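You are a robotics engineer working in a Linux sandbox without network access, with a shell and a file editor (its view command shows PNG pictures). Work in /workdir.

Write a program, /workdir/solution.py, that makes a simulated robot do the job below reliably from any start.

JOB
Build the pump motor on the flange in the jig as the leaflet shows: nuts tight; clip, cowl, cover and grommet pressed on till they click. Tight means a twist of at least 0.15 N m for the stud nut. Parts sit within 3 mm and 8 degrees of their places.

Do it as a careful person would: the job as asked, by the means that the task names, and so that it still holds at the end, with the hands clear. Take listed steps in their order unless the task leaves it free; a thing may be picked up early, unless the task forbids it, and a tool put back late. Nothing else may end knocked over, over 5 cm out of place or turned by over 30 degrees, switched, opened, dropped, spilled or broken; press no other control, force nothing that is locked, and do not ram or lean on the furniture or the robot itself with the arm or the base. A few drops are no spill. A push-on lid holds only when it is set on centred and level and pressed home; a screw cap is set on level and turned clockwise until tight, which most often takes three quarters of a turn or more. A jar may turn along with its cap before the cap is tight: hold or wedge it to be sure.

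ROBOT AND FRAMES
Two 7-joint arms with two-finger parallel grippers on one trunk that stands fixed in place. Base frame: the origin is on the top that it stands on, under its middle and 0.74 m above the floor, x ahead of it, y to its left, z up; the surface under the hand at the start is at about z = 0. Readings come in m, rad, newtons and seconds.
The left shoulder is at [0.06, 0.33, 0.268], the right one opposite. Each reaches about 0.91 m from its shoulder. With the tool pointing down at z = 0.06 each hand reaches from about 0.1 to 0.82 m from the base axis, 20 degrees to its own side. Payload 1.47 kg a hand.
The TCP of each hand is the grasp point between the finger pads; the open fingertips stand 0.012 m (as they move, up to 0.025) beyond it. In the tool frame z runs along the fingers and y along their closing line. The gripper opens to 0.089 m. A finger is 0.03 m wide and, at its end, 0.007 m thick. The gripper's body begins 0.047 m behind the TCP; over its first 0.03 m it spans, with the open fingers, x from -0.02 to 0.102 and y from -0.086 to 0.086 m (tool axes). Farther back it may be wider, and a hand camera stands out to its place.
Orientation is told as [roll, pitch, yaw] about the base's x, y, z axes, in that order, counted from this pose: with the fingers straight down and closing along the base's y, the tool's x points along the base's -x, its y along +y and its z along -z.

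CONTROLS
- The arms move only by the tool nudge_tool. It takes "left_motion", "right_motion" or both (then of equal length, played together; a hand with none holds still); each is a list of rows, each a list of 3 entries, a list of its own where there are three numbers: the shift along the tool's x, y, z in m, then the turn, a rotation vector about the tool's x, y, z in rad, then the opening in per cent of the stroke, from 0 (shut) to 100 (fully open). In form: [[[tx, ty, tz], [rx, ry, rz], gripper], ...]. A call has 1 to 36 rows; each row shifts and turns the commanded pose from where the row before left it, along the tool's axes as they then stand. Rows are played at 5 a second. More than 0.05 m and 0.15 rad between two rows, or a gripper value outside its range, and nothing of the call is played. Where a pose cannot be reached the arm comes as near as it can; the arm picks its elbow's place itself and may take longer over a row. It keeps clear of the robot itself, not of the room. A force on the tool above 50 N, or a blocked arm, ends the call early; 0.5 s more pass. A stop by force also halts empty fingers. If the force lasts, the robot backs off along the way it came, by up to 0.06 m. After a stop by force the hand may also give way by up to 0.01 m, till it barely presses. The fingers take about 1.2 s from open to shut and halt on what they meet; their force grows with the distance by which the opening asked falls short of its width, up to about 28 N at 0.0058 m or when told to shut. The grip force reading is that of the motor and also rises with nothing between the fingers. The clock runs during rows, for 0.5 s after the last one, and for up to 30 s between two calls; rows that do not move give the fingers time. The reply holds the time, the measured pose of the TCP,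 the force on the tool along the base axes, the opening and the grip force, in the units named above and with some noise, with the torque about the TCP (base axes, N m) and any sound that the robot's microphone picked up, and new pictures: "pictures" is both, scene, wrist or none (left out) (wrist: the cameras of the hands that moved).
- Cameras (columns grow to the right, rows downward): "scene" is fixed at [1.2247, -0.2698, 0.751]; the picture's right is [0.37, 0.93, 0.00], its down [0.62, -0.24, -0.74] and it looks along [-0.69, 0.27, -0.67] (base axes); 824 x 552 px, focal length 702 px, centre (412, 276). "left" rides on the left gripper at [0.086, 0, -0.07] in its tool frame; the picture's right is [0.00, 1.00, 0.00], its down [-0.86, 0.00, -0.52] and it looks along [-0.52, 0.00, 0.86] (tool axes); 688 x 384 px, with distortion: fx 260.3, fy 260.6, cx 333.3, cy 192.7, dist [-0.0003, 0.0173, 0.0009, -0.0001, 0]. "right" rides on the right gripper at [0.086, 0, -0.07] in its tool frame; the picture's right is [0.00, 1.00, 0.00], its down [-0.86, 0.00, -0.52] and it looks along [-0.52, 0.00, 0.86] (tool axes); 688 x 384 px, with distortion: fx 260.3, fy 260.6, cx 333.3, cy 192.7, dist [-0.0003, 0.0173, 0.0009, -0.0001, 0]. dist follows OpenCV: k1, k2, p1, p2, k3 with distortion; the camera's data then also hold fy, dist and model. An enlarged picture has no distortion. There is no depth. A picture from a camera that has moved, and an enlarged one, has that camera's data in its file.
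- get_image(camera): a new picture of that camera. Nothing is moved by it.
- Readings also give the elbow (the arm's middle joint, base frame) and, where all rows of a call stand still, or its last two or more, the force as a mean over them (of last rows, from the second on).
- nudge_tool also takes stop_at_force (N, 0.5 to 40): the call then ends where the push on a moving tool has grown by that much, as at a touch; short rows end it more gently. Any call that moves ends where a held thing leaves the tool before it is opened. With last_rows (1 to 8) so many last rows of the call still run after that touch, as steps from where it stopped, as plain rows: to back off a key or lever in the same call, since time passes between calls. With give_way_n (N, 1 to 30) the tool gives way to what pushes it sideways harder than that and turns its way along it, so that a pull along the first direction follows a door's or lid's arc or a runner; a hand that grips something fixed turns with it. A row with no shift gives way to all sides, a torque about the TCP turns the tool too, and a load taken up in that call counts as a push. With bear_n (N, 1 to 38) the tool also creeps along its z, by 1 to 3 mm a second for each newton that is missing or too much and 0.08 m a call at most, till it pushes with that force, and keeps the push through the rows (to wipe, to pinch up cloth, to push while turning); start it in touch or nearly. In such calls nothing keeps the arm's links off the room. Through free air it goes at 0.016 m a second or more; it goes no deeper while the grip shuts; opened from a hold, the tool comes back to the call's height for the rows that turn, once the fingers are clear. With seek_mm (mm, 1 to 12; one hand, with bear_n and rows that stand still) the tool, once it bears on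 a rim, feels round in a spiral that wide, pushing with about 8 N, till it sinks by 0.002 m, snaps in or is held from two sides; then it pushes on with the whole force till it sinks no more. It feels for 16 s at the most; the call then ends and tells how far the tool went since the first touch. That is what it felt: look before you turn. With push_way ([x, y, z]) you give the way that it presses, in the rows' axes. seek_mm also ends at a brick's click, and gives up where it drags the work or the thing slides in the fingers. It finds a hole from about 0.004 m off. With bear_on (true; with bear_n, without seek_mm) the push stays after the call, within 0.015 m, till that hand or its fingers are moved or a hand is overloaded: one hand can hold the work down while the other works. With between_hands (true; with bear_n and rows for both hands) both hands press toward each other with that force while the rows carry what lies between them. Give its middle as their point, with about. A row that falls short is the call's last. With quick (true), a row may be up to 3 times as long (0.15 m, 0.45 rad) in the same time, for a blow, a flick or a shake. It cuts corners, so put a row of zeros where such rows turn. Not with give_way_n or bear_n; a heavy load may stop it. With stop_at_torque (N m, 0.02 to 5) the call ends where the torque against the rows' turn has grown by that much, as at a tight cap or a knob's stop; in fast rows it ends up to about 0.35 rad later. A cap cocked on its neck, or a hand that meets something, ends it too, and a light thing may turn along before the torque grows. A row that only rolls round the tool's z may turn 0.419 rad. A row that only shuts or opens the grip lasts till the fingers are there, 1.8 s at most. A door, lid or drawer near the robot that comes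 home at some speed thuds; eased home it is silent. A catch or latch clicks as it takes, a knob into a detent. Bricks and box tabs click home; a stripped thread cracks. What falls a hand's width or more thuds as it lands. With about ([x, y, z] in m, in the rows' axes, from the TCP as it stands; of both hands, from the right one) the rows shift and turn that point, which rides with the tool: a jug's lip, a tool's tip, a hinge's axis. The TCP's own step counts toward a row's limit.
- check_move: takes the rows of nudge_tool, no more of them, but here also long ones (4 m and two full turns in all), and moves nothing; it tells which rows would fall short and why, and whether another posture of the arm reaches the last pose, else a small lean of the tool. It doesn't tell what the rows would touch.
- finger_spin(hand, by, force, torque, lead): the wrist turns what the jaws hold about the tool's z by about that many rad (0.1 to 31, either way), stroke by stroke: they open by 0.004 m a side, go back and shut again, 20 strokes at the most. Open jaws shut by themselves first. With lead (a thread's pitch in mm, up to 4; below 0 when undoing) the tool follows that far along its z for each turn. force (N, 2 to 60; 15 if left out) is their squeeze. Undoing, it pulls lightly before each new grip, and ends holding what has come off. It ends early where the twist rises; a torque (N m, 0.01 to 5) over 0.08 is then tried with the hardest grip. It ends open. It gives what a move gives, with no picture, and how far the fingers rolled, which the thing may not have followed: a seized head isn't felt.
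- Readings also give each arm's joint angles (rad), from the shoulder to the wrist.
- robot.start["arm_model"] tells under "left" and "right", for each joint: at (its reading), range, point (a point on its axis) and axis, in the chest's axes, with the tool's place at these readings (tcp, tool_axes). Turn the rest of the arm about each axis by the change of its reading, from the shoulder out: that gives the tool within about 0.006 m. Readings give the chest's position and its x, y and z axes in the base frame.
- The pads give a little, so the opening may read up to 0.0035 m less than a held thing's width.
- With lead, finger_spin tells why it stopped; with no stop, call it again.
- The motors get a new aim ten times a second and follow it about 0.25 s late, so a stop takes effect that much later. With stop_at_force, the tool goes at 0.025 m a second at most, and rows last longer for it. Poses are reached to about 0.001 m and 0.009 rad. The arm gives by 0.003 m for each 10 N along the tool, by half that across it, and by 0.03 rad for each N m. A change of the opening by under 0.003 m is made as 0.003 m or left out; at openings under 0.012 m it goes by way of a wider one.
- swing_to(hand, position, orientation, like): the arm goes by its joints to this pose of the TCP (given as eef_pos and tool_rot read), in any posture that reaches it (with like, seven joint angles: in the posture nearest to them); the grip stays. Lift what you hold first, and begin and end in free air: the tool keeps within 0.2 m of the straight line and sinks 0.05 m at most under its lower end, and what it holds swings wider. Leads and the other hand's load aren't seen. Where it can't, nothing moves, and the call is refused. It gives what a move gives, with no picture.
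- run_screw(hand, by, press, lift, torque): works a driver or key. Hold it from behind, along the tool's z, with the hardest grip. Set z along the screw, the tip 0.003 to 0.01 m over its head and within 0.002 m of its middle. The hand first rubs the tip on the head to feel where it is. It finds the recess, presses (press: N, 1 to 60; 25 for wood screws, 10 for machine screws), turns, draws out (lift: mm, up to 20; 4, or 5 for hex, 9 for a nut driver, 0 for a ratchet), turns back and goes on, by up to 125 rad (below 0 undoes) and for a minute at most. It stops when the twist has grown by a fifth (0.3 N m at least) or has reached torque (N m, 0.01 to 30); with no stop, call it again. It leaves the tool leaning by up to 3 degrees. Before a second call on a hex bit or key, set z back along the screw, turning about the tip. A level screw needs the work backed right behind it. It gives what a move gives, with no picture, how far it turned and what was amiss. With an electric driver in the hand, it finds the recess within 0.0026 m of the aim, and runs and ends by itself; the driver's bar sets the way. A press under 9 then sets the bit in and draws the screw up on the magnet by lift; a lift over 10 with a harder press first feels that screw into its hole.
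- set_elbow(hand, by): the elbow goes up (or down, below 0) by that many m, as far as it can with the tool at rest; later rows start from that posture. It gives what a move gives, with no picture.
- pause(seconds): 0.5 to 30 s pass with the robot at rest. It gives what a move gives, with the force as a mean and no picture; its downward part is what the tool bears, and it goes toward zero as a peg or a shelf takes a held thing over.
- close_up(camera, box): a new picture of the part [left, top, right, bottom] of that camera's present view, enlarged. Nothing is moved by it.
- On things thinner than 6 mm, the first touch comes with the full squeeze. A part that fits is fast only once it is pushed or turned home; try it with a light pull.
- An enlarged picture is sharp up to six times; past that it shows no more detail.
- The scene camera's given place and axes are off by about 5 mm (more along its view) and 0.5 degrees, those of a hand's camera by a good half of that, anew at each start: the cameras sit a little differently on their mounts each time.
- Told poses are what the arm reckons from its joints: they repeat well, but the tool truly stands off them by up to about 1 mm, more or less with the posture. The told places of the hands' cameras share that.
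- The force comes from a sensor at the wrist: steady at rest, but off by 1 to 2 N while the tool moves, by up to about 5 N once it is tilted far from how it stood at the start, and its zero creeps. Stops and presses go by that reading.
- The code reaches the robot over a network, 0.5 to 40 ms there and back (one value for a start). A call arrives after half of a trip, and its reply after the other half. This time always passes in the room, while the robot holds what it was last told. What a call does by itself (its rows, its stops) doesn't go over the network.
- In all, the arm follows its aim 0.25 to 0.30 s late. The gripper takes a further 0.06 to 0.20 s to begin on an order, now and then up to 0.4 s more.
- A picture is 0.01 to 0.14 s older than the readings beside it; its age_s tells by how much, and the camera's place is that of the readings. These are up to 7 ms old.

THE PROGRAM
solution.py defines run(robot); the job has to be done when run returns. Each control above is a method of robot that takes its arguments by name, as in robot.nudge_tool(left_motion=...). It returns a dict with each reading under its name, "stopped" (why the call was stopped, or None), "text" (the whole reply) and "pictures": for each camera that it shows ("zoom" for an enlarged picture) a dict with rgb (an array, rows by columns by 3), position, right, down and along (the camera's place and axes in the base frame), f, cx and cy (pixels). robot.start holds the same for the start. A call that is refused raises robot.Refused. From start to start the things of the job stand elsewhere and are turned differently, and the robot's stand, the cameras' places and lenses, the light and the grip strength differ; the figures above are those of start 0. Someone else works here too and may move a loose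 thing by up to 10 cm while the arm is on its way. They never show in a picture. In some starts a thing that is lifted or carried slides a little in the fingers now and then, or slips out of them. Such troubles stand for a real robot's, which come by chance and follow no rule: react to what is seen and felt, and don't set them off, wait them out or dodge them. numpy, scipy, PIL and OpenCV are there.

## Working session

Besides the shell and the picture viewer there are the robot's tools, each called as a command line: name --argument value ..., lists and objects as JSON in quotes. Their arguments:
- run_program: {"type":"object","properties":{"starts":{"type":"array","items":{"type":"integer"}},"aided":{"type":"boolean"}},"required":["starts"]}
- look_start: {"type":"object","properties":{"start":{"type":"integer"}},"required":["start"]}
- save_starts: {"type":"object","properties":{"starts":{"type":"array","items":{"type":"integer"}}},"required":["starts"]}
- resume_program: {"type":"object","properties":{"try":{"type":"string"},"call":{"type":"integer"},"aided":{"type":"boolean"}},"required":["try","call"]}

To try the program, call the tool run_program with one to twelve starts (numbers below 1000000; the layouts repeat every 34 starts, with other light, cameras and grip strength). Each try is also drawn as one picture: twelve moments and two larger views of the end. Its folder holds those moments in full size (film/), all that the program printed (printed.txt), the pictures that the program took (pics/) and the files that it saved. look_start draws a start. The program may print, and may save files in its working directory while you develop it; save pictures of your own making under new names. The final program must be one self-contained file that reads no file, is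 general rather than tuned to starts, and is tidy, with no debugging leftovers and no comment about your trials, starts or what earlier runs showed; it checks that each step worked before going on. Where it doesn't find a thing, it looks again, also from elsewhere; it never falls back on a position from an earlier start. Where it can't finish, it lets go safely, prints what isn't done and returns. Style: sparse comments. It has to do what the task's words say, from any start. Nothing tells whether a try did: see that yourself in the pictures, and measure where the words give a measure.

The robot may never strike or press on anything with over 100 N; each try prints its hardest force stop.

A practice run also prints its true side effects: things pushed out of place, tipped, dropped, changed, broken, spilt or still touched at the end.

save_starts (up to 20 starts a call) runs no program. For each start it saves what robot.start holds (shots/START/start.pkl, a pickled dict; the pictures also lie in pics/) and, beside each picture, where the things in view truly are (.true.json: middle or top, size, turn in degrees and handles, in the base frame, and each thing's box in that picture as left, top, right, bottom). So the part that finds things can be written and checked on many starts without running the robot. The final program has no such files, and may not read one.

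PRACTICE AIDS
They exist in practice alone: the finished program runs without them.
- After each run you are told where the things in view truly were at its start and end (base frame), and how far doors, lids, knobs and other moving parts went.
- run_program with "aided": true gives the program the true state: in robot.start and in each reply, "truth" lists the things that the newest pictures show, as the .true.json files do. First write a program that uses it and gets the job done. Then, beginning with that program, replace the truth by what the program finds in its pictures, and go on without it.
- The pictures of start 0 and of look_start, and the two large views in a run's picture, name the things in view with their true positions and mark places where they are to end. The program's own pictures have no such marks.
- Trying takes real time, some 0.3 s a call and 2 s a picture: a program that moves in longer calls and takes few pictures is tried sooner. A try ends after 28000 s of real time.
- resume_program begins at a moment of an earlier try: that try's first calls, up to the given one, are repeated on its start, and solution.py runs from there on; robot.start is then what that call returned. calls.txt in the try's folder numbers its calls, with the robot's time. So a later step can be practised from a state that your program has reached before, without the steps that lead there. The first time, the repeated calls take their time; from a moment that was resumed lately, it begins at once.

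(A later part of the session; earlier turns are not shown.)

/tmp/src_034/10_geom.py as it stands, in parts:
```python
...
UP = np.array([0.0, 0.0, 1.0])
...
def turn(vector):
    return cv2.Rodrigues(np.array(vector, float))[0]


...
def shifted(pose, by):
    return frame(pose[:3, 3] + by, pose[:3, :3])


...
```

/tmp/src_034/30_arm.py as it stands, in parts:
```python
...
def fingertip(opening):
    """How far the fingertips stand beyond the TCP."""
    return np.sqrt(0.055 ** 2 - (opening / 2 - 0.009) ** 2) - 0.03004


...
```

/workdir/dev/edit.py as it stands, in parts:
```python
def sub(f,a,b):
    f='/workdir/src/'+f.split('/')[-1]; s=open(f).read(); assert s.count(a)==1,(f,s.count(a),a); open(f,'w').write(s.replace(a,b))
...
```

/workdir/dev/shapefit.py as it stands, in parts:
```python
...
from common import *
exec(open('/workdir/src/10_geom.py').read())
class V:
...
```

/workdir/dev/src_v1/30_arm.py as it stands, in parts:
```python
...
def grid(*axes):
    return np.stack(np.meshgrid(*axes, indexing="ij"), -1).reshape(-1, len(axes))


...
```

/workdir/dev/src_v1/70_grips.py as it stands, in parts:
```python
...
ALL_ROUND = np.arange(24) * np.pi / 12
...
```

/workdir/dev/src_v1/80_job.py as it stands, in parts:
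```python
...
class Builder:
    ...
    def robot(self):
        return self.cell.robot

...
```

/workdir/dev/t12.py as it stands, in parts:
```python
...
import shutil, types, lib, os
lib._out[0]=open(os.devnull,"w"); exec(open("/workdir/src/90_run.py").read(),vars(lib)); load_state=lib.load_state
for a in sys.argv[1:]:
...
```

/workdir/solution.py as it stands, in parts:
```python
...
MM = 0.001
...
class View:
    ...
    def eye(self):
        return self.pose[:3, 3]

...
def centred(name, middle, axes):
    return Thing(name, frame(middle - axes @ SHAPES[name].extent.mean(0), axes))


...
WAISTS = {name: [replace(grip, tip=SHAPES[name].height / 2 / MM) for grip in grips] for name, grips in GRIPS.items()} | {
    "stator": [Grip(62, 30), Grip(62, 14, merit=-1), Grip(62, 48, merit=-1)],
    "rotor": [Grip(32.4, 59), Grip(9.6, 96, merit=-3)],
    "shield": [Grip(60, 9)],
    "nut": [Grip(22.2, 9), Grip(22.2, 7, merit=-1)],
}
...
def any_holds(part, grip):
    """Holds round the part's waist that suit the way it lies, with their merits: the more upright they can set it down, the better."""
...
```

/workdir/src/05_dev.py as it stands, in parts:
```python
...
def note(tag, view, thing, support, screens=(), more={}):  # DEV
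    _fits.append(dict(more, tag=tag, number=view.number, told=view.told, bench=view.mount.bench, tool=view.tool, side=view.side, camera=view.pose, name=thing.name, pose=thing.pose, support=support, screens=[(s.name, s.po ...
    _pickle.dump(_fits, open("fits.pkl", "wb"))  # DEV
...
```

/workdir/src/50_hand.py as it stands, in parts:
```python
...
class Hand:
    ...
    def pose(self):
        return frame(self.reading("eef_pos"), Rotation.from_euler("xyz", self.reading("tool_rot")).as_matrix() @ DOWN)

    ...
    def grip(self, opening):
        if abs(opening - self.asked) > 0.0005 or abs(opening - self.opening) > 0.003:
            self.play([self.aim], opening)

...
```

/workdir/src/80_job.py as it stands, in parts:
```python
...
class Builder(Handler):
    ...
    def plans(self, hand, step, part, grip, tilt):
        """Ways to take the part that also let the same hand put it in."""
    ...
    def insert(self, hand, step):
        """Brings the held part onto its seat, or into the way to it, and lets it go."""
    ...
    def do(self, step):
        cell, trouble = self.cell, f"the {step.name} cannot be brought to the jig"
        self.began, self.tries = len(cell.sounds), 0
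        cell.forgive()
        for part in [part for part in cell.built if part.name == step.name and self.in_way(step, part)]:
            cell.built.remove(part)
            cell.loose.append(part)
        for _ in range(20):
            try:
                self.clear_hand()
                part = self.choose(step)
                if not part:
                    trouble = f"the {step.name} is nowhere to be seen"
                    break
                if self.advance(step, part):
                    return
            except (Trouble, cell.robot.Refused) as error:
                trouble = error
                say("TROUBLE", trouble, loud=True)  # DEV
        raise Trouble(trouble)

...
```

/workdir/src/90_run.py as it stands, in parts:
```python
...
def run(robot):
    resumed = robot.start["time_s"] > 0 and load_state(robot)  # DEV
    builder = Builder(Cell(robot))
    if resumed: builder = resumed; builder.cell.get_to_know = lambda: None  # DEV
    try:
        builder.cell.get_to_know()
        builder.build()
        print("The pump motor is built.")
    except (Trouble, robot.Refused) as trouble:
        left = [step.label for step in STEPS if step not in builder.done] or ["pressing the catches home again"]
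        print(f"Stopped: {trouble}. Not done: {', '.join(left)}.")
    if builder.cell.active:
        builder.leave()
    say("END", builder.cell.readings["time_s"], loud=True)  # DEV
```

```bash
cd /workdir && sed -n 46,140p src/30_arm.py; grep -v "# DEV$" src/40_views.py
```

```text
    """Kinematics for many postures at once."""

    def __init__(self, start, side):
        model = start["arm_model"][side]
        chest = frame(start["chest position"], np.array(start["chest axes"]).T)
        self.zero, self.limits = np.array(model["at"]), np.array(model["range"])
        self.points, self.axes = carry(chest, model["point"]), unit(np.array(model["axis"]) @ chest[:3, :3].T)
        self.tool = chest @ frame(model["tcp"], turn(turn_vector(np.array(model["tool_axes"]).T)))
        self.shoulder = self.points[0]
        self.cross = np.cross(np.eye(3), self.axes[:, None])
        self.links, self.balls = self.body()

    def body(self):
        shoulder, top, elbow, wrist, hand = self.points[[1, 2, 3, 5, 6]]
        forearm = self.axes[4] * ((elbow - wrist) @ self.axes[4])
        balls = [(0, shoulder * (1, 1, share), 0.06) for share in (0.1, 0.3, 0.5, 0.7)]
        upper = top - shoulder
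        across, bend, tilt = self.axes[[1, 3, 5]] * np.sign(self.axes[0, 2]) * np.array([[1], [-1], [-1]])
        balls += [(1, shoulder, 0.062), (3, elbow, 0.06), (4, elbow + 0.07 * bend, 0.058), (5, wrist, 0.055)]
        balls += [(2, shoulder + share * upper + off * across, 0.058)
                  for share, off in ((0, 0.085), (0.2, 0.08), (0.38, 0.04), (0.55, 0))]
        balls += [(3, place - off * bend, 0.06) for place, off in ((shoulder + 0.78 * upper, 0), (shoulder + 0.8 * upper, 0.032), (elbow, 0.025))]
        balls += [(4, wrist + share * forearm + off * bend, 0.052)
                  for share, off in ((0.88, 0.06), (0.75, 0.02), (0.58, 0), (0.42, 0))]
        balls += [(5, wrist + share * forearm + off * tilt, 0.048) for share, off in ((0.28, 0.03), (0.14, 0.06), (0, 0.06))]
        balls += [(6, hand - back * self.tool[:3, 2], 0.05) for back in (0.01, 0.06, 0.11)]
        return np.array([ball[0] for ball in balls]), np.array([[*ball[1], ball[2]] for ball in balls])

    def chain(self, joints):
        angles = (np.atleast_2d(joints) - self.zero)[..., None, None]
        steps = np.tile(np.eye(4), (len(angles), 8, 1, 1))
        turns = np.eye(3) + np.sin(angles) * self.cross + (1 - np.cos(angles)) * (self.cross @ self.cross)
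        steps[:, 1:, :3, :3] = turns
        steps[:, 1:, :3, 3] = self.points - (turns @ self.points[..., None])[..., 0]
        for i in range(2, 8):
            steps[:, i] = steps[:, i - 1] @ steps[:, i]
        return steps

    def poses(self, joints):
        return self.chain(joints)[:, 7] @ self.tool

    def bulk(self, joints):
        """The arm's balls, without the gripper's, for each posture."""
        links = self.chain(joints)[:, self.links]
        centres = (links[..., :3, :3] @ self.balls[:, :3, None])[..., 0] + links[..., :3, 3]
        return np.concatenate([centres, np.broadcast_to(self.balls[:, 3:], (*centres.shape[:2], 1))], -1)

    def guess(self, poses, swivel):
        way = poses[:, :2, 3] - 0.25 * poses[:, :2, 2] - self.shoulder[:2]
        joints = np.tile([0.0, 0.0, swivel, 1.5, 0.0, 1.4, 0.0], (len(poses), 1))
        joints[:, 0] = np.arctan2(way[:, 1], way[:, 0]) * np.sign(self.axes[0, 2]) - swivel
        tools = self.poses(joints)
        roll = np.einsum("nij,ni->nj", tools[:, :3, :2], poses[:, :3, 0])
        joints[:, 6] = np.arctan2(roll[:, 1], roll[:, 0]) * np.sign(self.axes[6] @ self.tool[:3, 2])
        return joints

    def slopes(self, links):
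        """How the tool shifts and turns with each joint."""
        axes = (links[:, :7, :3, :3] @ self.axes[..., None])[..., 0]
        points = (links[:, :7, :3, :3] @ self.points[..., None])[..., 0] + links[:, :7, :3, 3]
        return np.concatenate([np.cross(axes, (links[:, 7] @ self.tool)[:, None, :3, 3] - points), axes], -1)

    def give(self, joints):
        """How far the tool gives to a force, in m to the newton."""
        shifts = self.slopes(self.chain(joints))[0, :, :3]
        return shifts.T @ (shifts / STIFFNESS[:, None]) + np.diag([0.15, 0.15, 0.3]) * MM

    def solve(self, poses, joints):
        """Postures that reach the poses with the third joint left as given, and which of them do."""
        joints = np.array(np.broadcast_to(joints, (len(poses), 7)))
        for _ in range(30):
            links = self.chain(joints)
            tools = links[:, 7] @ self.tool
            swing = turn_vector(poses[:, :3, :3] @ tools[:, :3, :3].transpose(0, 2, 1))
            error = np.c_[poses[:, :3, 3] - tools[:, :3, 3], 0.3 * swing]
            if norm(error).max() < 1e-4:
                break
            slopes = self.slopes(links) * (1, 1, 1, 0.3, 0.3, 0.3)
            slopes[:, 2] = 0
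            square = slopes.transpose(0, 2, 1) @ slopes + 1e-4 * np.eye(6)
            step = (slopes @ np.linalg.solve(square, error[..., None]))[..., 0]
            joints += step / np.maximum(np.abs(step).max(1, keepdims=True) / 0.4, 1)
            joints[:, 6] = wrap(joints[:, 6])
        return joints, (norm(error) < 1e-3) & (self.slack(joints) > 0.06)

    def slack(self, joints):
        """How far the postures keep from the joints' ends and from a straight or folded elbow."""
        ends = np.minimum(joints - self.limits[:, 0], self.limits[:, 1] - joints).min(-1)
        return np.minimum(ends, 1.4 - np.abs(joints[..., 3] - 1.6))
# ---------------------------------------------------------------- pictures

# Mean and spread of log(R/G), log(B/G) and log(G), each counted from the bench's.
COLOURS = {
    "bench": [(0, 0, 0, 0.05, 0.04, 0.13), (0, 0, -0.3, 0.08, 0.06, 0.35)],
    "black": [(0.22, 0.1, -1.15, 0.13, 0.11, 0.5)],
    "plate": [(0.22, 0.1, -1.1, 0.13, 0.11, 0.5)],
    "steel": [(0.23, 0.12, 0.15, 0.06, 0.06, 0.45), (0.14, 0.06, -0.5, 0.1, 0.08, 0.5)],
    "ribbed": [(0.15, 0.08, -0.7, 0.12, 0.09, 0.7)],
    "white": [(0.23, 0.1, 0.25, 0.06, 0.06, 0.45)],
    "grey": [(0.23, 0.12, -0.1, 0.06, 0.05, 0.3)],
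    "beige": [(0.28, -0.06, 0.3, 0.06, 0.08, 0.35)],
    "paper": [(0.27, 0.03, 0.25, 0.05, 0.05, 0.25)],
    "brass": [(0.42, -0.7, -0.2, 0.13, 0.28, 0.55)],
    "orange": [(0.75, -0.2, 0.05, 0.25, 0.22, 0.3)],
    "copper": [(0.6, -0.05, -1.1, 0.4, 0.2, 0.5)],
    "red": [(1.3, 0.03, -0.85, 0.3, 0.15, 0.45)],
    "teal": [(-0.6, 0.02, -0.75, 0.28, 0.09, 0.55), (-0.16, 0.045, -0.05, 0.12, 0.03, 0.25)],
    "green": [(-0.52, -0.3, -0.2, 0.2, 0.1, 0.35)],
    "blue": [(-0.2, 0.7, -0.7, 0.3, 0.25, 0.35)],
}


def sample(image, pixels):
    spots = pixels.reshape(len(pixels), -1, 2).astype(np.float32)
    values = cv2.remap(image, spots, None, cv2.INTER_LINEAR, borderMode=cv2.BORDER_REPLICATE)
    return values.reshape(*pixels.shape[:-1], *image.shape[2:])


def blurred(image, sigma):
    return cv2.GaussianBlur(image, (0, 0), sigma)


def grown(mask, by):
    return cv2.dilate(mask.astype(np.uint8), cv2.getStructuringElement(cv2.MORPH_ELLIPSE, (2 * by + 1,) * 2)) > 0


def picture_pose(picture):
    axes = np.c_[picture["right"], picture["down"], picture["along"]]
    return frame(picture["position"], turn(turn_vector(axes)))


class Mount:
    """How a camera truly sits against its told place, and how the bench looks to it."""

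    def __init__(self, picture):
        self.pose = frame()
        self.learn_bench(picture["rgb"])

    def learn_bench(self, rgb):
        logs = np.log(rgb[::3, ::3].reshape(-1, 3) + 4.0)
        green = (np.abs(logs[:, 1] - logs[:, 0] - 0.3) < 0.15) & (logs[:, 1] - logs[:, 2] > 0.03)
        self.bench = np.median(logs[green], 0) if green.mean() > 0.03 else np.log([95.0, 121.0, 104.0])


class View:
    def __init__(self, picture, mount):
        self.rgb, self.mount, self.told = picture["rgb"], mount, picture_pose(picture)
        self.focal, self.centre = picture["f"], np.array([picture["cx"], picture["cy"]]) - 0.5
        self.size = np.array(self.rgb.shape[1::-1])
        self.screens, self.balls, self.densities = [], np.zeros((0, 4)), {}

    @property
    def pose(self):
        return self.told @ self.mount.pose

    @property
    def eye(self):
        return self.pose[:3, 3]

    def pixels(self, points):
        seen = carry(inverse(self.pose), points)
        return seen[..., :2] / np.maximum(seen[..., 2:], 1e-3) * self.focal + self.centre

    def rays(self, pixels):
        flat = (pixels - self.centre) / self.focal
        return np.concatenate([flat, np.ones_like(flat[..., :1])], -1) @ self.pose[:3, :3].T

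    def point(self, pixel, height):
        way = self.rays(pixel)
        return self.eye + way * (height - self.eye[2]) / way[..., 2:]

    def scale(self, point):
        """Pixels to the metre at a point."""
        return self.focal / max((point - self.eye) @ self.pose[:3, 2], 0.02)

    def inside(self, pixels, margin=0):
        return ((pixels >= margin) & (pixels <= self.size - 1 - margin)).all(-1)

    def hits(self, thing, pixels):
        back = inverse(thing.pose)
        return thing.shape.cast(carry(back, self.eye), self.rays(pixels) @ back[:3, :3].T)

    def box(self, thing):
        corners = self.pixels(carry(thing.pose, grid(*thing.shape.extent.T)))
        return corners.min(0), corners.max(0)

    def may_hide(self, screen, thing):
        way, off = thing.middle - self.eye, screen.middle - self.eye
        return norm(off - way * np.clip(off @ way / (way @ way), 0, 1)) < screen.size + thing.size

    def render(self, things):
        """The depth and the colour that the things would show at every second pixel."""
        columns, rows = (np.arange(0.5, length, 2) for length in self.size)
        spots = grid(rows, columns)[:, ::-1]
        depth, colours = np.full(len(spots), np.inf), np.full(len(spots), "", object)
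        for thing in things:
            low, high = self.box(thing)
            near = np.nonzero(((spots >= low) & (spots <= high)).all(1))[0]
            if len(near):
                hits = self.hits(thing, spots[near])
                front = hits.min(0) < depth[near]
                depth[near[front]] = hits.min(0)[front]
                colours[near[front]] = np.array(thing.shape.colours, object)[hits.argmin(0)[front]]
        return depth.reshape(len(rows), -1), colours.reshape(len(rows), -1)

    def enlarged(self, image):
        return cv2.resize(image.astype(np.float32), tuple(self.size), interpolation=cv2.INTER_NEAREST)

    @cached_property
    def arms(self):
        mask = np.zeros(self.rgb.shape[:2], np.uint8)
        for ball, pixel in zip(self.balls, self.pixels(self.balls[:, :3])):
            way = ball[:3] - self.eye
            slant = way @ self.pose[:3, 2] / norm(way)
            if slant > 0.5:
                radius = (ball[3] + 0.006) * self.scale(ball[:3]) / slant
                cv2.circle(mask, tuple(int(x) for x in pixel), int(radius), 1, -1)
        return mask > 0

    @cached_property
    def robot(self):
        """Where the robot stands in the picture."""
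        return self.arms | self.covered(self.screens, 5)

    def covered(self, things, margin):
        return grown(self.enlarged(np.isfinite(self.render(things)[0])), margin)

    @cached_property
    def tones(self):
        return blurred(np.sqrt(self.rgb.astype(np.float32) / 255), 0.8)

    @cached_property
    def tints(self):
        logs = np.log(blurred(self.rgb.astype(np.float32), 0.6) + 4) - self.mount.bench.astype(np.float32)
        tints = np.dstack([logs[..., 0] - logs[..., 1], logs[..., 2] - logs[..., 1], logs[..., 1]])
        coarse = cv2.resize(tints, None, fx=0.125, fy=0.125, interpolation=cv2.INTER_AREA)
        drift = np.zeros_like(coarse)
        for spread, sigma in (((0.08, 0.07, 0.5), 25), ((0.06, 0.05, 0.25), 7)):
            weights = np.exp(-0.5 * (((coarse - drift) / np.float32(spread)) ** 2).sum(-1, keepdims=True))
            drift += blurred((coarse - drift) * weights, sigma) / (blurred(weights, sigma)[..., None] + 0.03)
        return tints - cv2.resize(drift, tuple(self.size))

    def density(self, colour):
        if colour not in self.densities:
            rows = np.float32(COLOURS[colour])
            fars = [cv2.transform(np.square((self.tints - row[:3]) / row[3:]), np.ones((1, 3))) for row in rows]
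            self.densities[colour] = sum((1 + far / 12) ** -7.5 / (15.7 * row[3:].prod()) for far, row in zip(fars, rows)) / len(rows)
        return self.densities[colour]

    def match(self, colour, known=0):
        """For each pixel, the chance that it has this colour rather than the bench's, that of a known thing or any other."""
        density = self.density(colour)
        return density / (density + (2 if colour == "bench" else 0.5 * self.density("bench") + known + 0.12))


# ---------------------------------------------------------------- finding things by colour and outline

class Setting:
    """A view with what is known to stand in front of a thing, and how well each pixel would do for its surroundings."""

    def __init__(self, view, masked, depth=None, known=0):
        self.view, self.masked, self.ground = view, masked, view.match("bench")
        self.depth = np.where(masked, 0, np.inf) if depth is None else depth
        self.match = lru_cache(lambda colour: view.match(colour, known))

    def paint(self, name):
        return np.max([self.match(colour) for colour in LOOKS[name][0]], 0)


def likeness(setting, thing, reach):
    """The best agreement with the picture within reach of the thing's place, and the pose that has it."""
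    view = setting.view
    low, high = view.box(thing)
    step = int(max(np.ceil(np.sqrt((high - low).prod()) / 36), 1))
    if step > 60 or (high - low).min() < 4:
        return 0.0, thing.pose
    columns, rows = (np.arange(int(low[i]) - 3 * step, int(high[i]) + 4 * step, step) for i in (0, 1))
    spots = grid(rows, columns)[:, ::-1]
    hits = view.hits(thing, spots)
    body = np.isfinite(hits).any(0)
    halo = (grown(body.reshape(len(rows), -1), 3) & ~grown(body.reshape(len(rows), -1), 1)).ravel()
    colours = np.array(thing.shape.colours, object)[hits.argmin(0)]
    depth = np.where(body, hits.min(0), hits.min()) - 0.002
    span = reach * view.scale(thing.middle)
    stride = int(max(span // 4, 1))
    shifts = grid(*[np.arange(-int(span / stride + 0.5), int(span / stride + 0.5) + 1) * stride] * 2)

    def total(image, chosen):
        pixels = spots[chosen] + shifts[:, None]
        x, y = np.clip(pixels, 0, view.size - 1).transpose(2, 0, 1)
        shown = view.inside(pixels) & (setting.depth[y, x] > depth[chosen])
        return (image[y, x] * shown).sum(1), shown.sum(1)

    sums = [total(setting.match(colour), body & (colours == colour)) for colour in set(colours[body]) - {None}]
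    if not sums:
        return 0.0, thing.pose
    agree, shown = np.sum(sums, 0)
    ground, around = total(setting.ground, halo)
    hidden = (body & (colours != None)).sum() - shown
    scores = agree / (shown + 0.3 * hidden + 1e-6) * (0.3 + 0.7 * ground / (around + 0.15 * (halo.sum() - around) + 1e-6))
    best = scores.argmax()
    moved = view.point(view.pixels(thing.middle) + shifts[best], thing.middle[2]) - thing.middle
    return scores[best], shifted(thing.pose, moved)


def settle(setting, thing, reach):
    """Tries an upright thing at the places within reach and in all turns."""
    name, period = thing.name, PERIODS.get(thing.name)
    yaws = np.arange(0, period, 0.27) if period else [0.0]
    score, pose = max((likeness(setting, Thing(name, level(*thing.place, yaw)), reach) for yaw in yaws), key=first)
    for share in (0.3, 0.1):
        yaws = np.array([-0.35, 0, 0.35]) * share if period else [0.0]
        score, pose = max((likeness(setting, Thing(name, pose @ level(yaw=yaw)), reach * share) for yaw in yaws), key=first)
    return score, Thing(name, pose)


# What stands out in a thing of several colours: these colours, at this height, over this radius.
LOOKS = {name: (shape.colours[:1], shape.height / 2, shape.radius) for name, shape in SHAPES.items()} | {
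    "jig": (["plate", "steel", "beige"], 0.02, 0.075),
    "stator": (["teal", "black"], 0.04, 0.04),
    "shield": (["steel"], 0.014, 0.03),
    "rotor": (["ribbed", "steel"], 0.06, 0.018),
    "stand": (["beige"], 0.01, 0.024),
    "socket": (["beige"], 0.002, 0.018),
    "cover": (["black"], 0.012, 0.022),
    "capacitor": (["white", "blue", "black"], 0.02, 0.012),
    "connector": (["green"], 0.018, 0.011),
    "bearing": (["orange"], 0.008, 0.012),
}


def patches(setting, name, area, count):
    """Points in the area (x, y, radius) where a patch of the thing's colours stands out."""
    view = setting.view
    _, height, width = LOOKS[name]
    cell = max(width / 4, 0.002)
    steps = np.arange(-area[2] - 3 * width, area[2] + 3 * width, cell)
    points = grid(area[0] + steps, area[1] + steps, (height,)).reshape(len(steps), len(steps), 3)
    pixels = view.pixels(points)
    paint = sample(setting.paint(name) * ~setting.masked, pixels) * view.inside(pixels)
    paint = blurred(paint, 0.55 * width / cell) - blurred(paint, 1.5 * width / cell)
    near = np.ones((2 * int(width / cell) + 1,) * 2, np.uint8)
    peaks = (paint >= cv2.dilate(paint, near)) & (paint > 0.07) & (norm(points[..., :2] - area[:2]) < area[2])
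    return points[peaks][np.argsort(-paint[peaks])[:count]]


def spot(setting, name, area, count=5):
    """Likely upright things of this kind in the area, with their scores."""
    reach = {"stator": 0.035, "jig": 0.03, "rotor": 0.016}.get(name, 0.01)
    points = patches(setting, name, area, count)
    return [settle(setting, Thing(name, level(*point[:2])), reach) for point in points]


def evidence(views, colour, points):
    """Mean match of each row of points, from -1 to 1; what cannot be seen counts as 0."""
    total = 0
    for view in views:
        pixels = view.pixels(points)
        paint = (2 * blurred(view.match(colour), 1.5) - 1) * ~view.robot
        total = total + (sample(paint.astype(np.float32), pixels) * view.inside(pixels)).mean(-1)
    return total / len(views)


def find_leaflet(views, jig):
    """The leaflet's pose, at the middle of its lower edge."""
    along = np.linspace(-0.205, 0.205, 12)
    sheet = np.vstack([grid(along, (0,), (0.006, 0.1, 0.2, 0.29)), grid((-0.21, 0.21), (0,), np.linspace(0.02, 0.28, 8))])
    rim = np.vstack([grid(along, (0,), (0.325,)), grid((-0.24, 0.24), (0,), np.linspace(0.03, 0.28, 6))])
    lean = leaflet(frame())[0].pose
    sheet, rim, front = carry(lean, sheet), carry(lean, rim), grid(along, (-0.012,), (0,))
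    trials = grid(np.arange(-0.15, 0.16, 0.03), np.arange(0.13, 0.36, 0.02), np.arange(0, 2 * np.pi, 0.1))
    for spread in (0.02, 0.007, None):
        poses = np.array([level(*jig.place, yaw) @ level(x, y) for x, y, yaw in trials])
        on, off, before = (points @ poses[:, :3, :3].transpose(0, 2, 1) + poses[:, None, :3, 3] for points in (sheet, rim, front))
        scores = evidence(views, "paper", on) - 0.4 * evidence(views, "paper", off) + 0.4 * evidence(views, "bench", before)
        if spread:
            trials = trials[scores.argmax()] + grid(*[np.linspace(-1.5, 1.5, 9) * spread] * 3) * (2, 1, 3)
    return poses[scores.argmax()]


def find_wall(views, sheet):
    """The partition behind the leaflet, put as near as it can be where its foot does not show."""
    trials = grid(np.arange(0.19, 0.33, 0.005), np.arange(-0.12, 0.121, 0.01))
    poses = np.array([sheet @ level(0, y, 0, yaw) for y, yaw in trials])
    along = np.r_[np.linspace(-0.7, -0.24, 20), np.linspace(0.24, 0.7, 20)]
    near, far = (grid(along, (y,), (0,)) @ poses[:, :3, :3].transpose(0, 2, 1) + poses[:, None, :3, 3] for y in (-0.015, 0.015))
    scores = evidence(views, "bench", near) - evidence(views, "bench", far) - 0.3 * trials[:, 0] - 0.2 * np.abs(trials[:, 1])
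    return Thing("wall", poses[scores.argmax()], Shape().box((-1500, 1500), (-8, 45), (0, 520)))
```

```bash
cd /workdir && grep -hv "# DEV$" src/45_edges.py src/47_lying.py; python3 - <<'P'
import ast,re,collections
s=open('solution.py').read(); t=ast.parse(s)
words=collections.Counter(re.findall(r'\w+',s))
for n in ast.walk(t):
    if isinstance(n,(ast.FunctionDef,ast.ClassDef)) and words[n.name]<2: print('unused',n.name)
    if isinstance(n,ast.FunctionDef):
        loads={x.id for x in ast.walk(n) if isinstance(x,ast.Name) and isinstance(x.ctx,ast.Load)}
        st={x.id for x in ast.walk(n) if isinstance(x,ast.Name) and isinstance(x.ctx,ast.Store)}|{a.arg for a in n.args.args}
        u=st-loads-{'_','self'}
        if u: print(n.name,'unused locals',u)
for n in t.body:
    if isinstance(n,ast.Assign):
        for x in ast.walk(n.targets[0]):
            if isinstance(x,ast.Name) and words[x.id]<2: print('unused const',x.id)
print(max(map(len,s.split('\n'))), sum(len(l)>140 for l in s.split('\n')))
P
```

```text
# ---------------------------------------------------------------- measuring things by their edges

def freedom(across, up, lean, yaw):
    """How far a fit may be expected to move a thing, in mm and degrees."""
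    return np.r_[np.array([across, across, up]) * MM, np.radians([lean, lean, yaw])]


def shown_edges(view, thing, screens):
    """The edge points that the camera can see: in the thing's frame, as pixels, and their normals."""
    points, tangents = thing.shape.edges(carry(inverse(thing.pose), view.eye))
    spots = carry(thing.pose, points)
    pixels = view.pixels(spots)
    ways = unit(view.pixels(carry(thing.pose, points + 1e-4 * tangents)) - pixels)
    shown = view.inside(pixels, 4) & ~thing.shape.hides(thing.pose, view.eye, spots, 0.25 * MM)
    for screen in [*screens, *view.screens]:
        if screen is not thing and view.may_hide(screen, thing):
            shown &= ~screen.shape.hides(screen.pose, view.eye, spots, -0.2 * MM)
    shown[shown] = ~view.arms[pixels[shown, 1].astype(int), pixels[shown, 0].astype(int)]
    return points[shown], pixels[shown], ways[shown, ::-1] * (-1, 1)


def best_shift(view, pixels, normals, span):
    """The shift in the picture, up to span pixels, that lays the points on edges of their own slant."""
    stride = max(span / 12, 1.0)
    image = blurred(view.tones, 0.6 * stride)
    shifts = grid(*[np.arange(-span, span + 0.1, stride)] * 2)
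    keep = slice(None, None, max(len(pixels) // 160, 1))
    spots, across = pixels[keep, None] + shifts, stride * normals[keep, None]
    along = across[..., ::-1] * (-1, 1)
    step, slide = (norm(sample(image, spots + way) - sample(image, spots - way)) for way in (across, along))
    return shifts[(np.maximum(step - slide, 0) / (step + 0.025)).mean(0).argmax()], stride


def nearest_edges(view, pixels, normals, reach):
    """How far along its normal each point is from an edge of the picture, and that edge's strength."""
    offsets = np.arange(-reach - 1, reach + 1.01, 0.5)
    spots = pixels[:, None] + offsets[:, None] * normals[:, None]
    along = 2 * normals[:, None, ::-1] * (-1, 1)
    tones = sum(sample(view.tones, spots + side * along) for side in (-1, 0, 1)) / 3
    slope, offsets = norm(tones[:, 2:] - tones[:, :-2]), offsets[2:-2]
    left, middle, right = slope[:, :-2], slope[:, 1:-1], slope[:, 2:]
    merit = ((middle >= left) & (middle > right) & (middle > 0.005)) * np.sqrt(middle) * np.exp(-1.4 * (offsets / reach) ** 2)
    best = np.arange(len(merit)), merit.argmax(1)
    finer = 0.25 * (left - right)[best] / np.minimum((left - 2 * middle + right)[best], -1e-9)
    found = merit[best] > 0
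    return (offsets[best[1]] + finer) * found, middle[best] * found


def fit(thing, views, leeway, search, screens=(), mount_leeway=None):
    """Lays the thing's edges on those in the views and tells which share of them is there.

    With mount_leeway the place of the views' camera is fitted too."""
    mount = views[0].mount
    prior = np.r_[leeway, np.full(6, 1e-7) if mount_leeway is None else mount_leeway]
    moved, support = np.zeros(12), 0.0
    for stage, reach in enumerate((5, 5, 3, 2, 2)):
        rows = []
        for view in views:
            points, pixels, normals = shown_edges(view, thing, screens)
            if len(points) < 12:
                continue
            scale, shift, stride = view.scale(thing.middle), np.zeros(2), 1
            if stage == 0 and search * scale > 3:
                shift, stride = best_shift(view, pixels, normals, search * scale)
            offsets, strength = nearest_edges(view, pixels + shift, normals, max(reach, 1.5 * stride))
            seen = carry(inverse(view.pose) @ thing.pose, points)
            slope = np.c_[normals, -(normals * seen[:, :2]).sum(1) / seen[:, 2]] * view.focal / seen[:, 2:]
            own, levers = slope @ view.pose[:3, :3].T, points @ thing.pose[:3, :3].T
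            noise = np.hypot(0.35, 0.04 * MM * scale)
            rows.append(np.c_[own, np.cross(levers, own), -slope, np.cross(slope, seen), offsets + normals @ shift,
                              strength, np.full((len(points), 2), (noise, 20 / len(points)))])
        if not rows:
            return 0.0
        rows = np.vstack(rows)
        slopes, (offsets, strength, noise, share) = rows[:, :12] * prior, rows[:, 12:].T
        step = np.zeros(12)
        for i in range(8):
            width = 1e3 if stage == i == 0 else noise * reach * (4 if stage == 0 and i < 3 else 0.7)
            weights = share * strength / (strength + 0.02) / noise ** 2 / (1 + ((offsets - slopes @ step) / width) ** 2) ** 2
            step = np.linalg.solve(slopes.T @ (slopes * weights[:, None]) + np.eye(12), slopes.T @ (weights * offsets) - moved)
        moved += step
        shift, swing, seat = np.split(step * prior, (3, 6))
        thing.pose, mount.pose = frame(thing.place + shift, turn(swing) @ thing.pose[:3, :3]), stepped(mount.pose, seat)
        close = np.abs(offsets - slopes @ step) < 2.2 * noise
        support = np.average(close * strength ** 2 / (strength ** 2 + 0.012 ** 2), weights=share)
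    return support


def rated(settings, thing, leeway, search, screens):
    """Fits the thing to the views; gives how well its edges and colours then agree with them, and the thing."""
    views = [setting.view for setting in settings]
    support = fit(thing, views, leeway, search, screens)
    if len(views) > 1 and support > 0.2:
        # The arm stands a little off its readings, differently for each view.
        support = np.mean([fit(Thing(thing.name, thing.pose), [view], freedom(0.3, 0.3, 0.01, 0.01), 0, screens) for view in views])
    return support * np.mean([likeness(setting, thing, 0)[0] for setting in settings]) * (1 if thing.bottom > -0.003 else 0.4), thing


def best_rated(settings, found, leeway, screens):
    """The best of the rated things, tried again in turns about its own axis, which round edges do not tell apart."""
    score, thing = max(found, key=first)
    period = PERIODS.get(thing.name)
    for yaws in (np.linspace(-0.28, 0.28, 8), np.arange(np.pi / 2, period - 1, np.pi / 2)) if period and score > 0.08 else []:
        turned = [rated(settings, Thing(thing.name, thing.pose @ level(yaw=yaw)), leeway, 0, screens) for yaw in yaws]
        score, thing = max([(score, thing), *turned], key=first)
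    return score, thing
# ---------------------------------------------------------------- finding a part however it lies

ALIKE = [{"steel", "white", "grey", "ribbed", "beige", None}, {"black", "plate", "ribbed", "teal", "copper"}, {"brass", "orange"}]


def setting_for(view, name, things):
    """The setting of a part that may lie on or among the things; what looks like it there is masked."""
    depth, colours = view.render(things)
    own = set(LOOKS[name][0])
    alike = own.union(*(group for group in ALIKE if own & group))
    areas = {colour: grown(view.enlarged(colours == colour), 2) for colour in set(colours.ravel()) - {""}}
    none = np.zeros_like(view.robot)
    same = np.any([none, *(area for colour, area in areas.items() if colour in alike)], 0)
    known = np.max([none, *(area * view.density(colour or "steel") for colour, area in areas.items())], 0)
    setting = Setting(view, view.robot | same, np.where(view.robot, 0, view.enlarged(depth)), known)
    setting.ground = np.maximum(np.where(np.any([none, *areas.values()], 0), 1 - setting.paint(name), setting.ground), 0.7 * same)
    return setting


@lru_cache
def stances(name, step):
    """Turns of a part, about so many radians apart, that differ to the eye."""
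    period, found = PERIODS.get(name), []
    leans = np.linspace(0, np.pi, 2 * round(np.pi / 2 / step) + 1)
    for lean in leans[leans < 1.6] if name in EITHER_WAY_UP else leans:
        for way in np.linspace(0, 2 * np.pi, max(round(2 * np.pi * np.sin(lean) / step), 1), endpoint=False):
            rolls = np.linspace(0, period, round(period / step), endpoint=False) if period else [0]
            found += [turn((0, 0, way)) @ turn((0, lean, 0)) @ turn((0, 0, roll)) for roll in rolls]
    return found


def centred(name, middle, axes):
    return Thing(name, frame(middle - axes @ SHAPES[name].extent.mean(0), axes))


def overturned(thing):
    return centred(thing.name, thing.middle, thing.pose[:3, :3] @ DOWN)


def landing(view, point, name, things):
    """Where on the line of sight through the point a part would meet the bench or a thing."""
    half = np.ptp(SHAPES[name].extent, axis=0).min() / 2
    points = view.point(view.pixels(point), np.arange(min(0.18, view.eye[2] - 0.05), half, -0.002)[:, None])
    met = np.min([thing.distance(points) for thing in things], 0) < 0.5 * half
    return points[met.argmax() if met.any() else -1]


def agreement(settings, thing, reach):
    """Moves the thing to where its best places in the views cross, and tells how well it agrees with them."""
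    scores, poses = zip(*(likeness(setting, thing, reach) for setting in settings))
    square, total = 0.002 * np.eye(3), np.zeros(3)
    for setting, score, pose in zip(settings, scores, poses):
        moved = pose[:3, 3] - thing.place
        way = unit(thing.middle + moved - setting.view.eye)
        across = score * (np.eye(3) - np.outer(way, way))
        square, total = square + across, total + across @ moved
    return np.mean(scores), Thing(thing.name, shifted(thing.pose, np.linalg.solve(square, total)))


def glimpse(settings, name, point, reach):
    """The part's rough pose near the point, by its colours, and the score."""
    return max((agreement(settings, centred(name, point, axes), reach) for axes in stances(name, 0.8)), key=first)


def blot(settings, name, point, reach):
    """The place near the point where the part's colours stand out most in all the views."""
    points, total = point + grid(*[np.linspace(-reach, reach, 31)] * 3), 0
    for setting in settings:
        paint = blurred(np.maximum(setting.paint(name) - 0.5, 0), 0.6 * LOOKS[name][2] * setting.view.scale(point))
        total += np.log(sample(paint, setting.view.pixels(points)) + 0.01)
    return points[np.argmax(total - norm(points - point))]


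def candidates(settings, name, point):
    """The likeliest poses of the part with its middle at about this point."""
    found = [agreement(settings, centred(name, point, axes), 0.003 + 0.15 * SHAPES[name].size) for axes in stances(name, 0.4)]
    trials = [thing for _, thing in sorted(found, key=first, reverse=True)[:8]]
    trials += [overturned(thing) for thing in trials[:4] if name not in EITHER_WAY_UP]
    return trials + [max((item for item in found if item[1].pose[2, 2] * side > 0.99), key=first, default=found[0])[1] for side in (1, -1)]


def leant(settings, found, things):
    """The rated part, tried again in leans to all sides and end over end, which a fit alone does not reach."""
    for lean in (0.2, 0.2, 0.1, 0.05):
        part = found[1]
        trials = [centred(part.name, part.middle, part.pose[:3, :3] @ turn((lean * np.cos(a), lean * np.sin(a), 0))) for a in ALL_ROUND[::4]]
        trials += [agreement(settings, overturned(part), 0.25 * part.size)[1]] * (part.name not in EITHER_WAY_UP)
        found = max([found, *(rated(settings, trial, freedom(3, 3, 6, 6), 0.004, things) for trial in trials)], key=first)
    return found


def identify(views, name, point, things, hints=()):
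    """The pose in which a part near the point, or at one of the hinted poses, agrees best with the views, and the score."""
    settings, size = [setting_for(view, name, things) for view in views], SHAPES[name].size
    trials = candidates(settings, name, blot(settings, name, point, 0.03))
    for reach in (0.012 + 0.4 * size, 0.004 + 0.2 * size):
        point = glimpse(settings, name, point, reach)[1].middle
    trials += candidates(settings, name, point)
    trials += sorted((Thing(name, pose) for pose in hints), key=lambda thing: -agreement(settings, thing, 0)[0])[:6]
    for trial in trials:
        fit(trial, views, freedom(2, 2, 10, 10), 0.002, things)
    leeway, distinct = freedom(2, 2, 4, 4), []
    for score, part in sorted((rated(settings, trial, leeway, 0, things) for trial in trials), key=first, reverse=True):
        if len(distinct) < 3 and all(part.pose[:3, 2] @ other.pose[:3, 2] < 0.8 for _, other in distinct):
            distinct.append(leant(settings, (score, part), things) if score > 0.06 else (score, part))
    return best_rated(settings, distinct, leeway, things)
unused run
146 4
```

```bash
cd /workdir && python3 - <<'P'
import sys,re; sys.path.insert(0,'dev')
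from edit import *
s=open('src/10_geom.py').read()
open('src/10_geom.py','w').write('''"""Builds the pump motor on the flange in the jig.

The parts are found by colour and measured by laying their edges on enlarged pictures. Each is measured again in the
fingers, eased in by feel and then pressed or screwed home; depth, click and twist tell whether it is. A part that
has been moved or has fallen is looked for, stood up if need be, and taken anew.
"""
'''+s)
f='src/90_run.py'
sub(f,'except (Trouble, robot.Refused) as trouble:','except Exception as trouble:')
sub(f,'''        left = [''','''        if not isinstance(trouble, (Trouble, robot.Refused)): raise  # DEV
        left = [''')
f='src/80_job.py'
sub(f,'except (Trouble, cell.robot.Refused) as error:','except (Trouble, cell.robot.Refused, np.linalg.LinAlgError) as error:')
f='src/50_hand.py'
sub(f,'''        return float(re.search(r"rolled: (\\S+)", reply["text"])[1]), "twist" in stopped''','''        return sum(map(float, re.findall(r"rolled: ([-\\d.]+)", reply["text"]))), "twist" in stopped''')
P
dev/build.sh final; awk 'length>135 {print FILENAME": "FNR": "length}' solution.py; grep -h "rolled" runs/045_start70/log.txt | sed 's/.*fingers rolled/fingers rolled/' | head -4
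cat > dev/undef.py <<'E'
import ast,builtins,symtable
s=open('/workdir/solution.py').read(); g={}; exec(compile(s,'s','exec'),g)
def walk(t):
    for x in t.get_symbols():
        if x.is_global() and x.is_referenced() and x.get_name() not in g and not hasattr(builtins,x.get_name()): print('undefined',x.get_name(),'in',t.get_name())
    for c in t.get_children(): walk(c)
walk(symtable.symtable(s,'s','exec')); print('checked')
E
python3 dev/undef.py
cat > dev/t14.py <<'E'
from lib import *
rng=np.random.default_rng(0)
for name in WAISTS:
    empt=0
    for axes in [*Rotation.random(12,random_state=1).as_matrix(), turn((np.pi/2,0,0)), turn((0,np.pi/2,0)), turn((np.pi,0,0)), np.eye(3)]:
        p=centred(name,np.array([.4,0,.1]),axes); p.pose=shifted(p.pose,-p.bottom*UP)
        n=[len(any_holds(p,g)[0]) for g in WAISTS[name]]; empt+=sum(n)==0
    print(name,empt,end='; ')
E
cd dev && python3 t14.py
```

```text
2402 solution.py
solution.py: 434: 136
solution.py: 469: 146
solution.py: 1026: 139
solution.py: 1033: 141
solution.py: 1277: 141
solution.py: 1801: 143
solution.py: 2138: 136
fingers rolled: 18.326 strokes: 7
fingers rolled: 14.347 strokes: 6
fingers rolled: 17.628 strokes: 7
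fingers rolled: 19.373 strokes: 7
undefined name in top
undefined shape in top
undefined grips in top
undefined grip in top
undefined self in top
checked
bearing 0; stator 0; rotor 0; spacer 0; shield 0; nut 0; seal 0; fan 0; clip 0; cowl 0; capacitor 0; connector 4; cover 4; grommet 0; 
```

```bash
cd /workdir && python3 - <<'P'
import sys,re,ast; sys.path.insert(0,'dev')
s=open('solution.py').read(); t=ast.parse(s)
for n in t.body:
    if not isinstance(n,(ast.FunctionDef,ast.ClassDef)):
        for x in ast.walk(n):
            if isinstance(x,ast.Name) and x.id=='self': print(x.lineno)
L=s.split('\n')
for i in (434,469,1026,1033,1277,1801,2138): print(L[i-1])
P
python3 - <<'P'
import dis,builtins,types
s=open('/workdir/solution.py').read(); g={}; c=compile(s,'s','exec'); exec(c,g)
def w(c):
    for i in dis.get_instructions(c):
        if i.opname=='LOAD_GLOBAL' and i.argval not in g and not hasattr(builtins,i.argval): print('undefined',i.argval,c.co_name)
    for k in c.co_consts:
        if isinstance(k,types.CodeType): w(k)
w(c); print('ok')
P
```

```text
    fingers = grid((-0.009, 0.009), np.array([-1, 1]) * (opening / 2 + 0.004), fingertip(opening) - np.array([8, 20, 32]) * MM, (0.01,))
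        balls += [(3, place - off * bend, 0.06) for place, off in ((shoulder + 0.78 * upper, 0), (shoulder + 0.8 * upper, 0.032), (elbow, 0.025))]
    return trials + [max((item for item in found if item[1].pose[2, 2] * side > 0.99), key=first, default=found[0])[1] for side in (1, -1)]
        trials = [centred(part.name, part.middle, part.pose[:3, :3] @ turn((lean * np.cos(a), lean * np.sin(a), 0))) for a in ALL_ROUND[::4]]
            via = early[-1] + (late[-1] - early[-1]) * share + chance.normal(0, 0.1 + 0.3 * chance.random(), 7) * (1, 1, 0.7, 1, 0.6, 0.6, 1)
    aims = np.array([tool_pose((0, 0, grip.tip * MM), side + uphill, tilt) for side in grip.sides for tilt in np.arange(-24, 24) * np.pi / 24])
                    plans += [plan for grip in GRIPS[part.name] if grip.merit >= 0 for plan in self.plans(hand, step, part, grip, tilt)]
ok
```

```bash
cd /workdir && cat > dev/undef.py <<'E'
import dis,builtins,types
s=open('/workdir/solution.py').read(); g={}; c=compile(s,'s','exec'); exec(c,g)
def w(c):
    for i in dis.get_instructions(c):
        if i.opname=='LOAD_GLOBAL' and i.argval not in g and not hasattr(builtins,i.argval): print('undefined',i.argval,c.co_name)
    for k in c.co_consts:
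        if isinstance(k,types.CodeType): w(k)
w(c); print('names ok')
E
python3 - <<'P'
import sys; sys.path.insert(0,'dev')
from edit import *
sub('src/30_arm.py','''    fingers = grid((-0.009, 0.009), np.array([-1, 1]) * (opening / 2 + 0.004), fingertip(opening) - np.array([8, 20, 32]) * MM, (0.01,))
''','''    side = opening / 2 + 0.004
    fingers = grid((-0.009, 0.009), (-side, side), fingertip(opening) - np.array([8, 20, 32]) * MM, (0.01,))
''')
sub('src/30_arm.py','''0.06) for place, off in ((shoulder + 0.78''','''0.06)
                  for place, off in ((shoulder + 0.78''')
sub('src/47_lying.py','''    return trials + [max((item for item in found if item[1].pose[2, 2] * side > 0.99), key=first, default=found[0])[1] for side in (1, -1)]
''','''    on_end = ([item for item in found if item[1].pose[2, 2] * side > 0.99] for side in (1, -1))
    return trials + [max(items, key=first, default=found[0])[1] for items in on_end]
''')
sub('src/47_lying.py','''        part = found[1]
        trials = [centred(part.name, part.middle, part.pose[:3, :3] @ turn((lean * np.cos(a), lean * np.sin(a), 0))) for a in ALL_ROUND[::4]]
''','''        part, swings = found[1], [turn((lean * np.cos(a), lean * np.sin(a), 0)) for a in ALL_ROUND[::4]]
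        trials = [centred(part.name, part.middle, part.pose[:3, :3] @ swing) for swing in swings]
''')
sub('src/50_hand.py','''            via = early[-1] + (late[-1] - early[-1]) * share + chance.normal(''','''            via = early[-1] + (late[-1] - early[-1]) * share
            via += chance.normal(''')
sub('src/70_grips.py','''side + uphill, tilt) for side in grip.sides for tilt in np.arange(-24, 24) * np.pi / 24])''','''side + uphill, tilt)
                     for side in grip.sides for tilt in np.arange(-24, 24) * np.pi / 24])''')
sub('src/80_job.py','''if grip.merit >= 0 for plan in self.plans(hand, step, part, grip, tilt)]''','''if grip.merit >= 0
                              for plan in self.plans(hand, step, part, grip, tilt)]''')
P
dev/build.sh final && python3 dev/undef.py && grep -c "DEV\|say(\|note(\|pickle\|open(" solution.py; tail -16 solution.py; rm -rf dev/src_v3; cp -r src dev/src_v3; md5sum solution.py
```

```text
2408 solution.py
names ok
0
                hand.touch(shifted(hand.pose, -hand.held.bottom * UP), 4, 0.005)
                self.let_go(hand, hand.width + RELEASE)
            cell.park(hand, cell.jig.place)


def run(robot):
    builder = Builder(Cell(robot))
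    try:
        builder.cell.get_to_know()
        builder.build()
        print("The pump motor is built.")
    except Exception as trouble:
        left = [step.label for step in STEPS if step not in builder.done] or ["pressing the catches home again"]
        print(f"Stopped: {trouble}. Not done: {', '.join(left)}.")
    if builder.cell.active:
        builder.leave()
4c3a5e3611a916a076bf8be7c9203d04  solution.py
```

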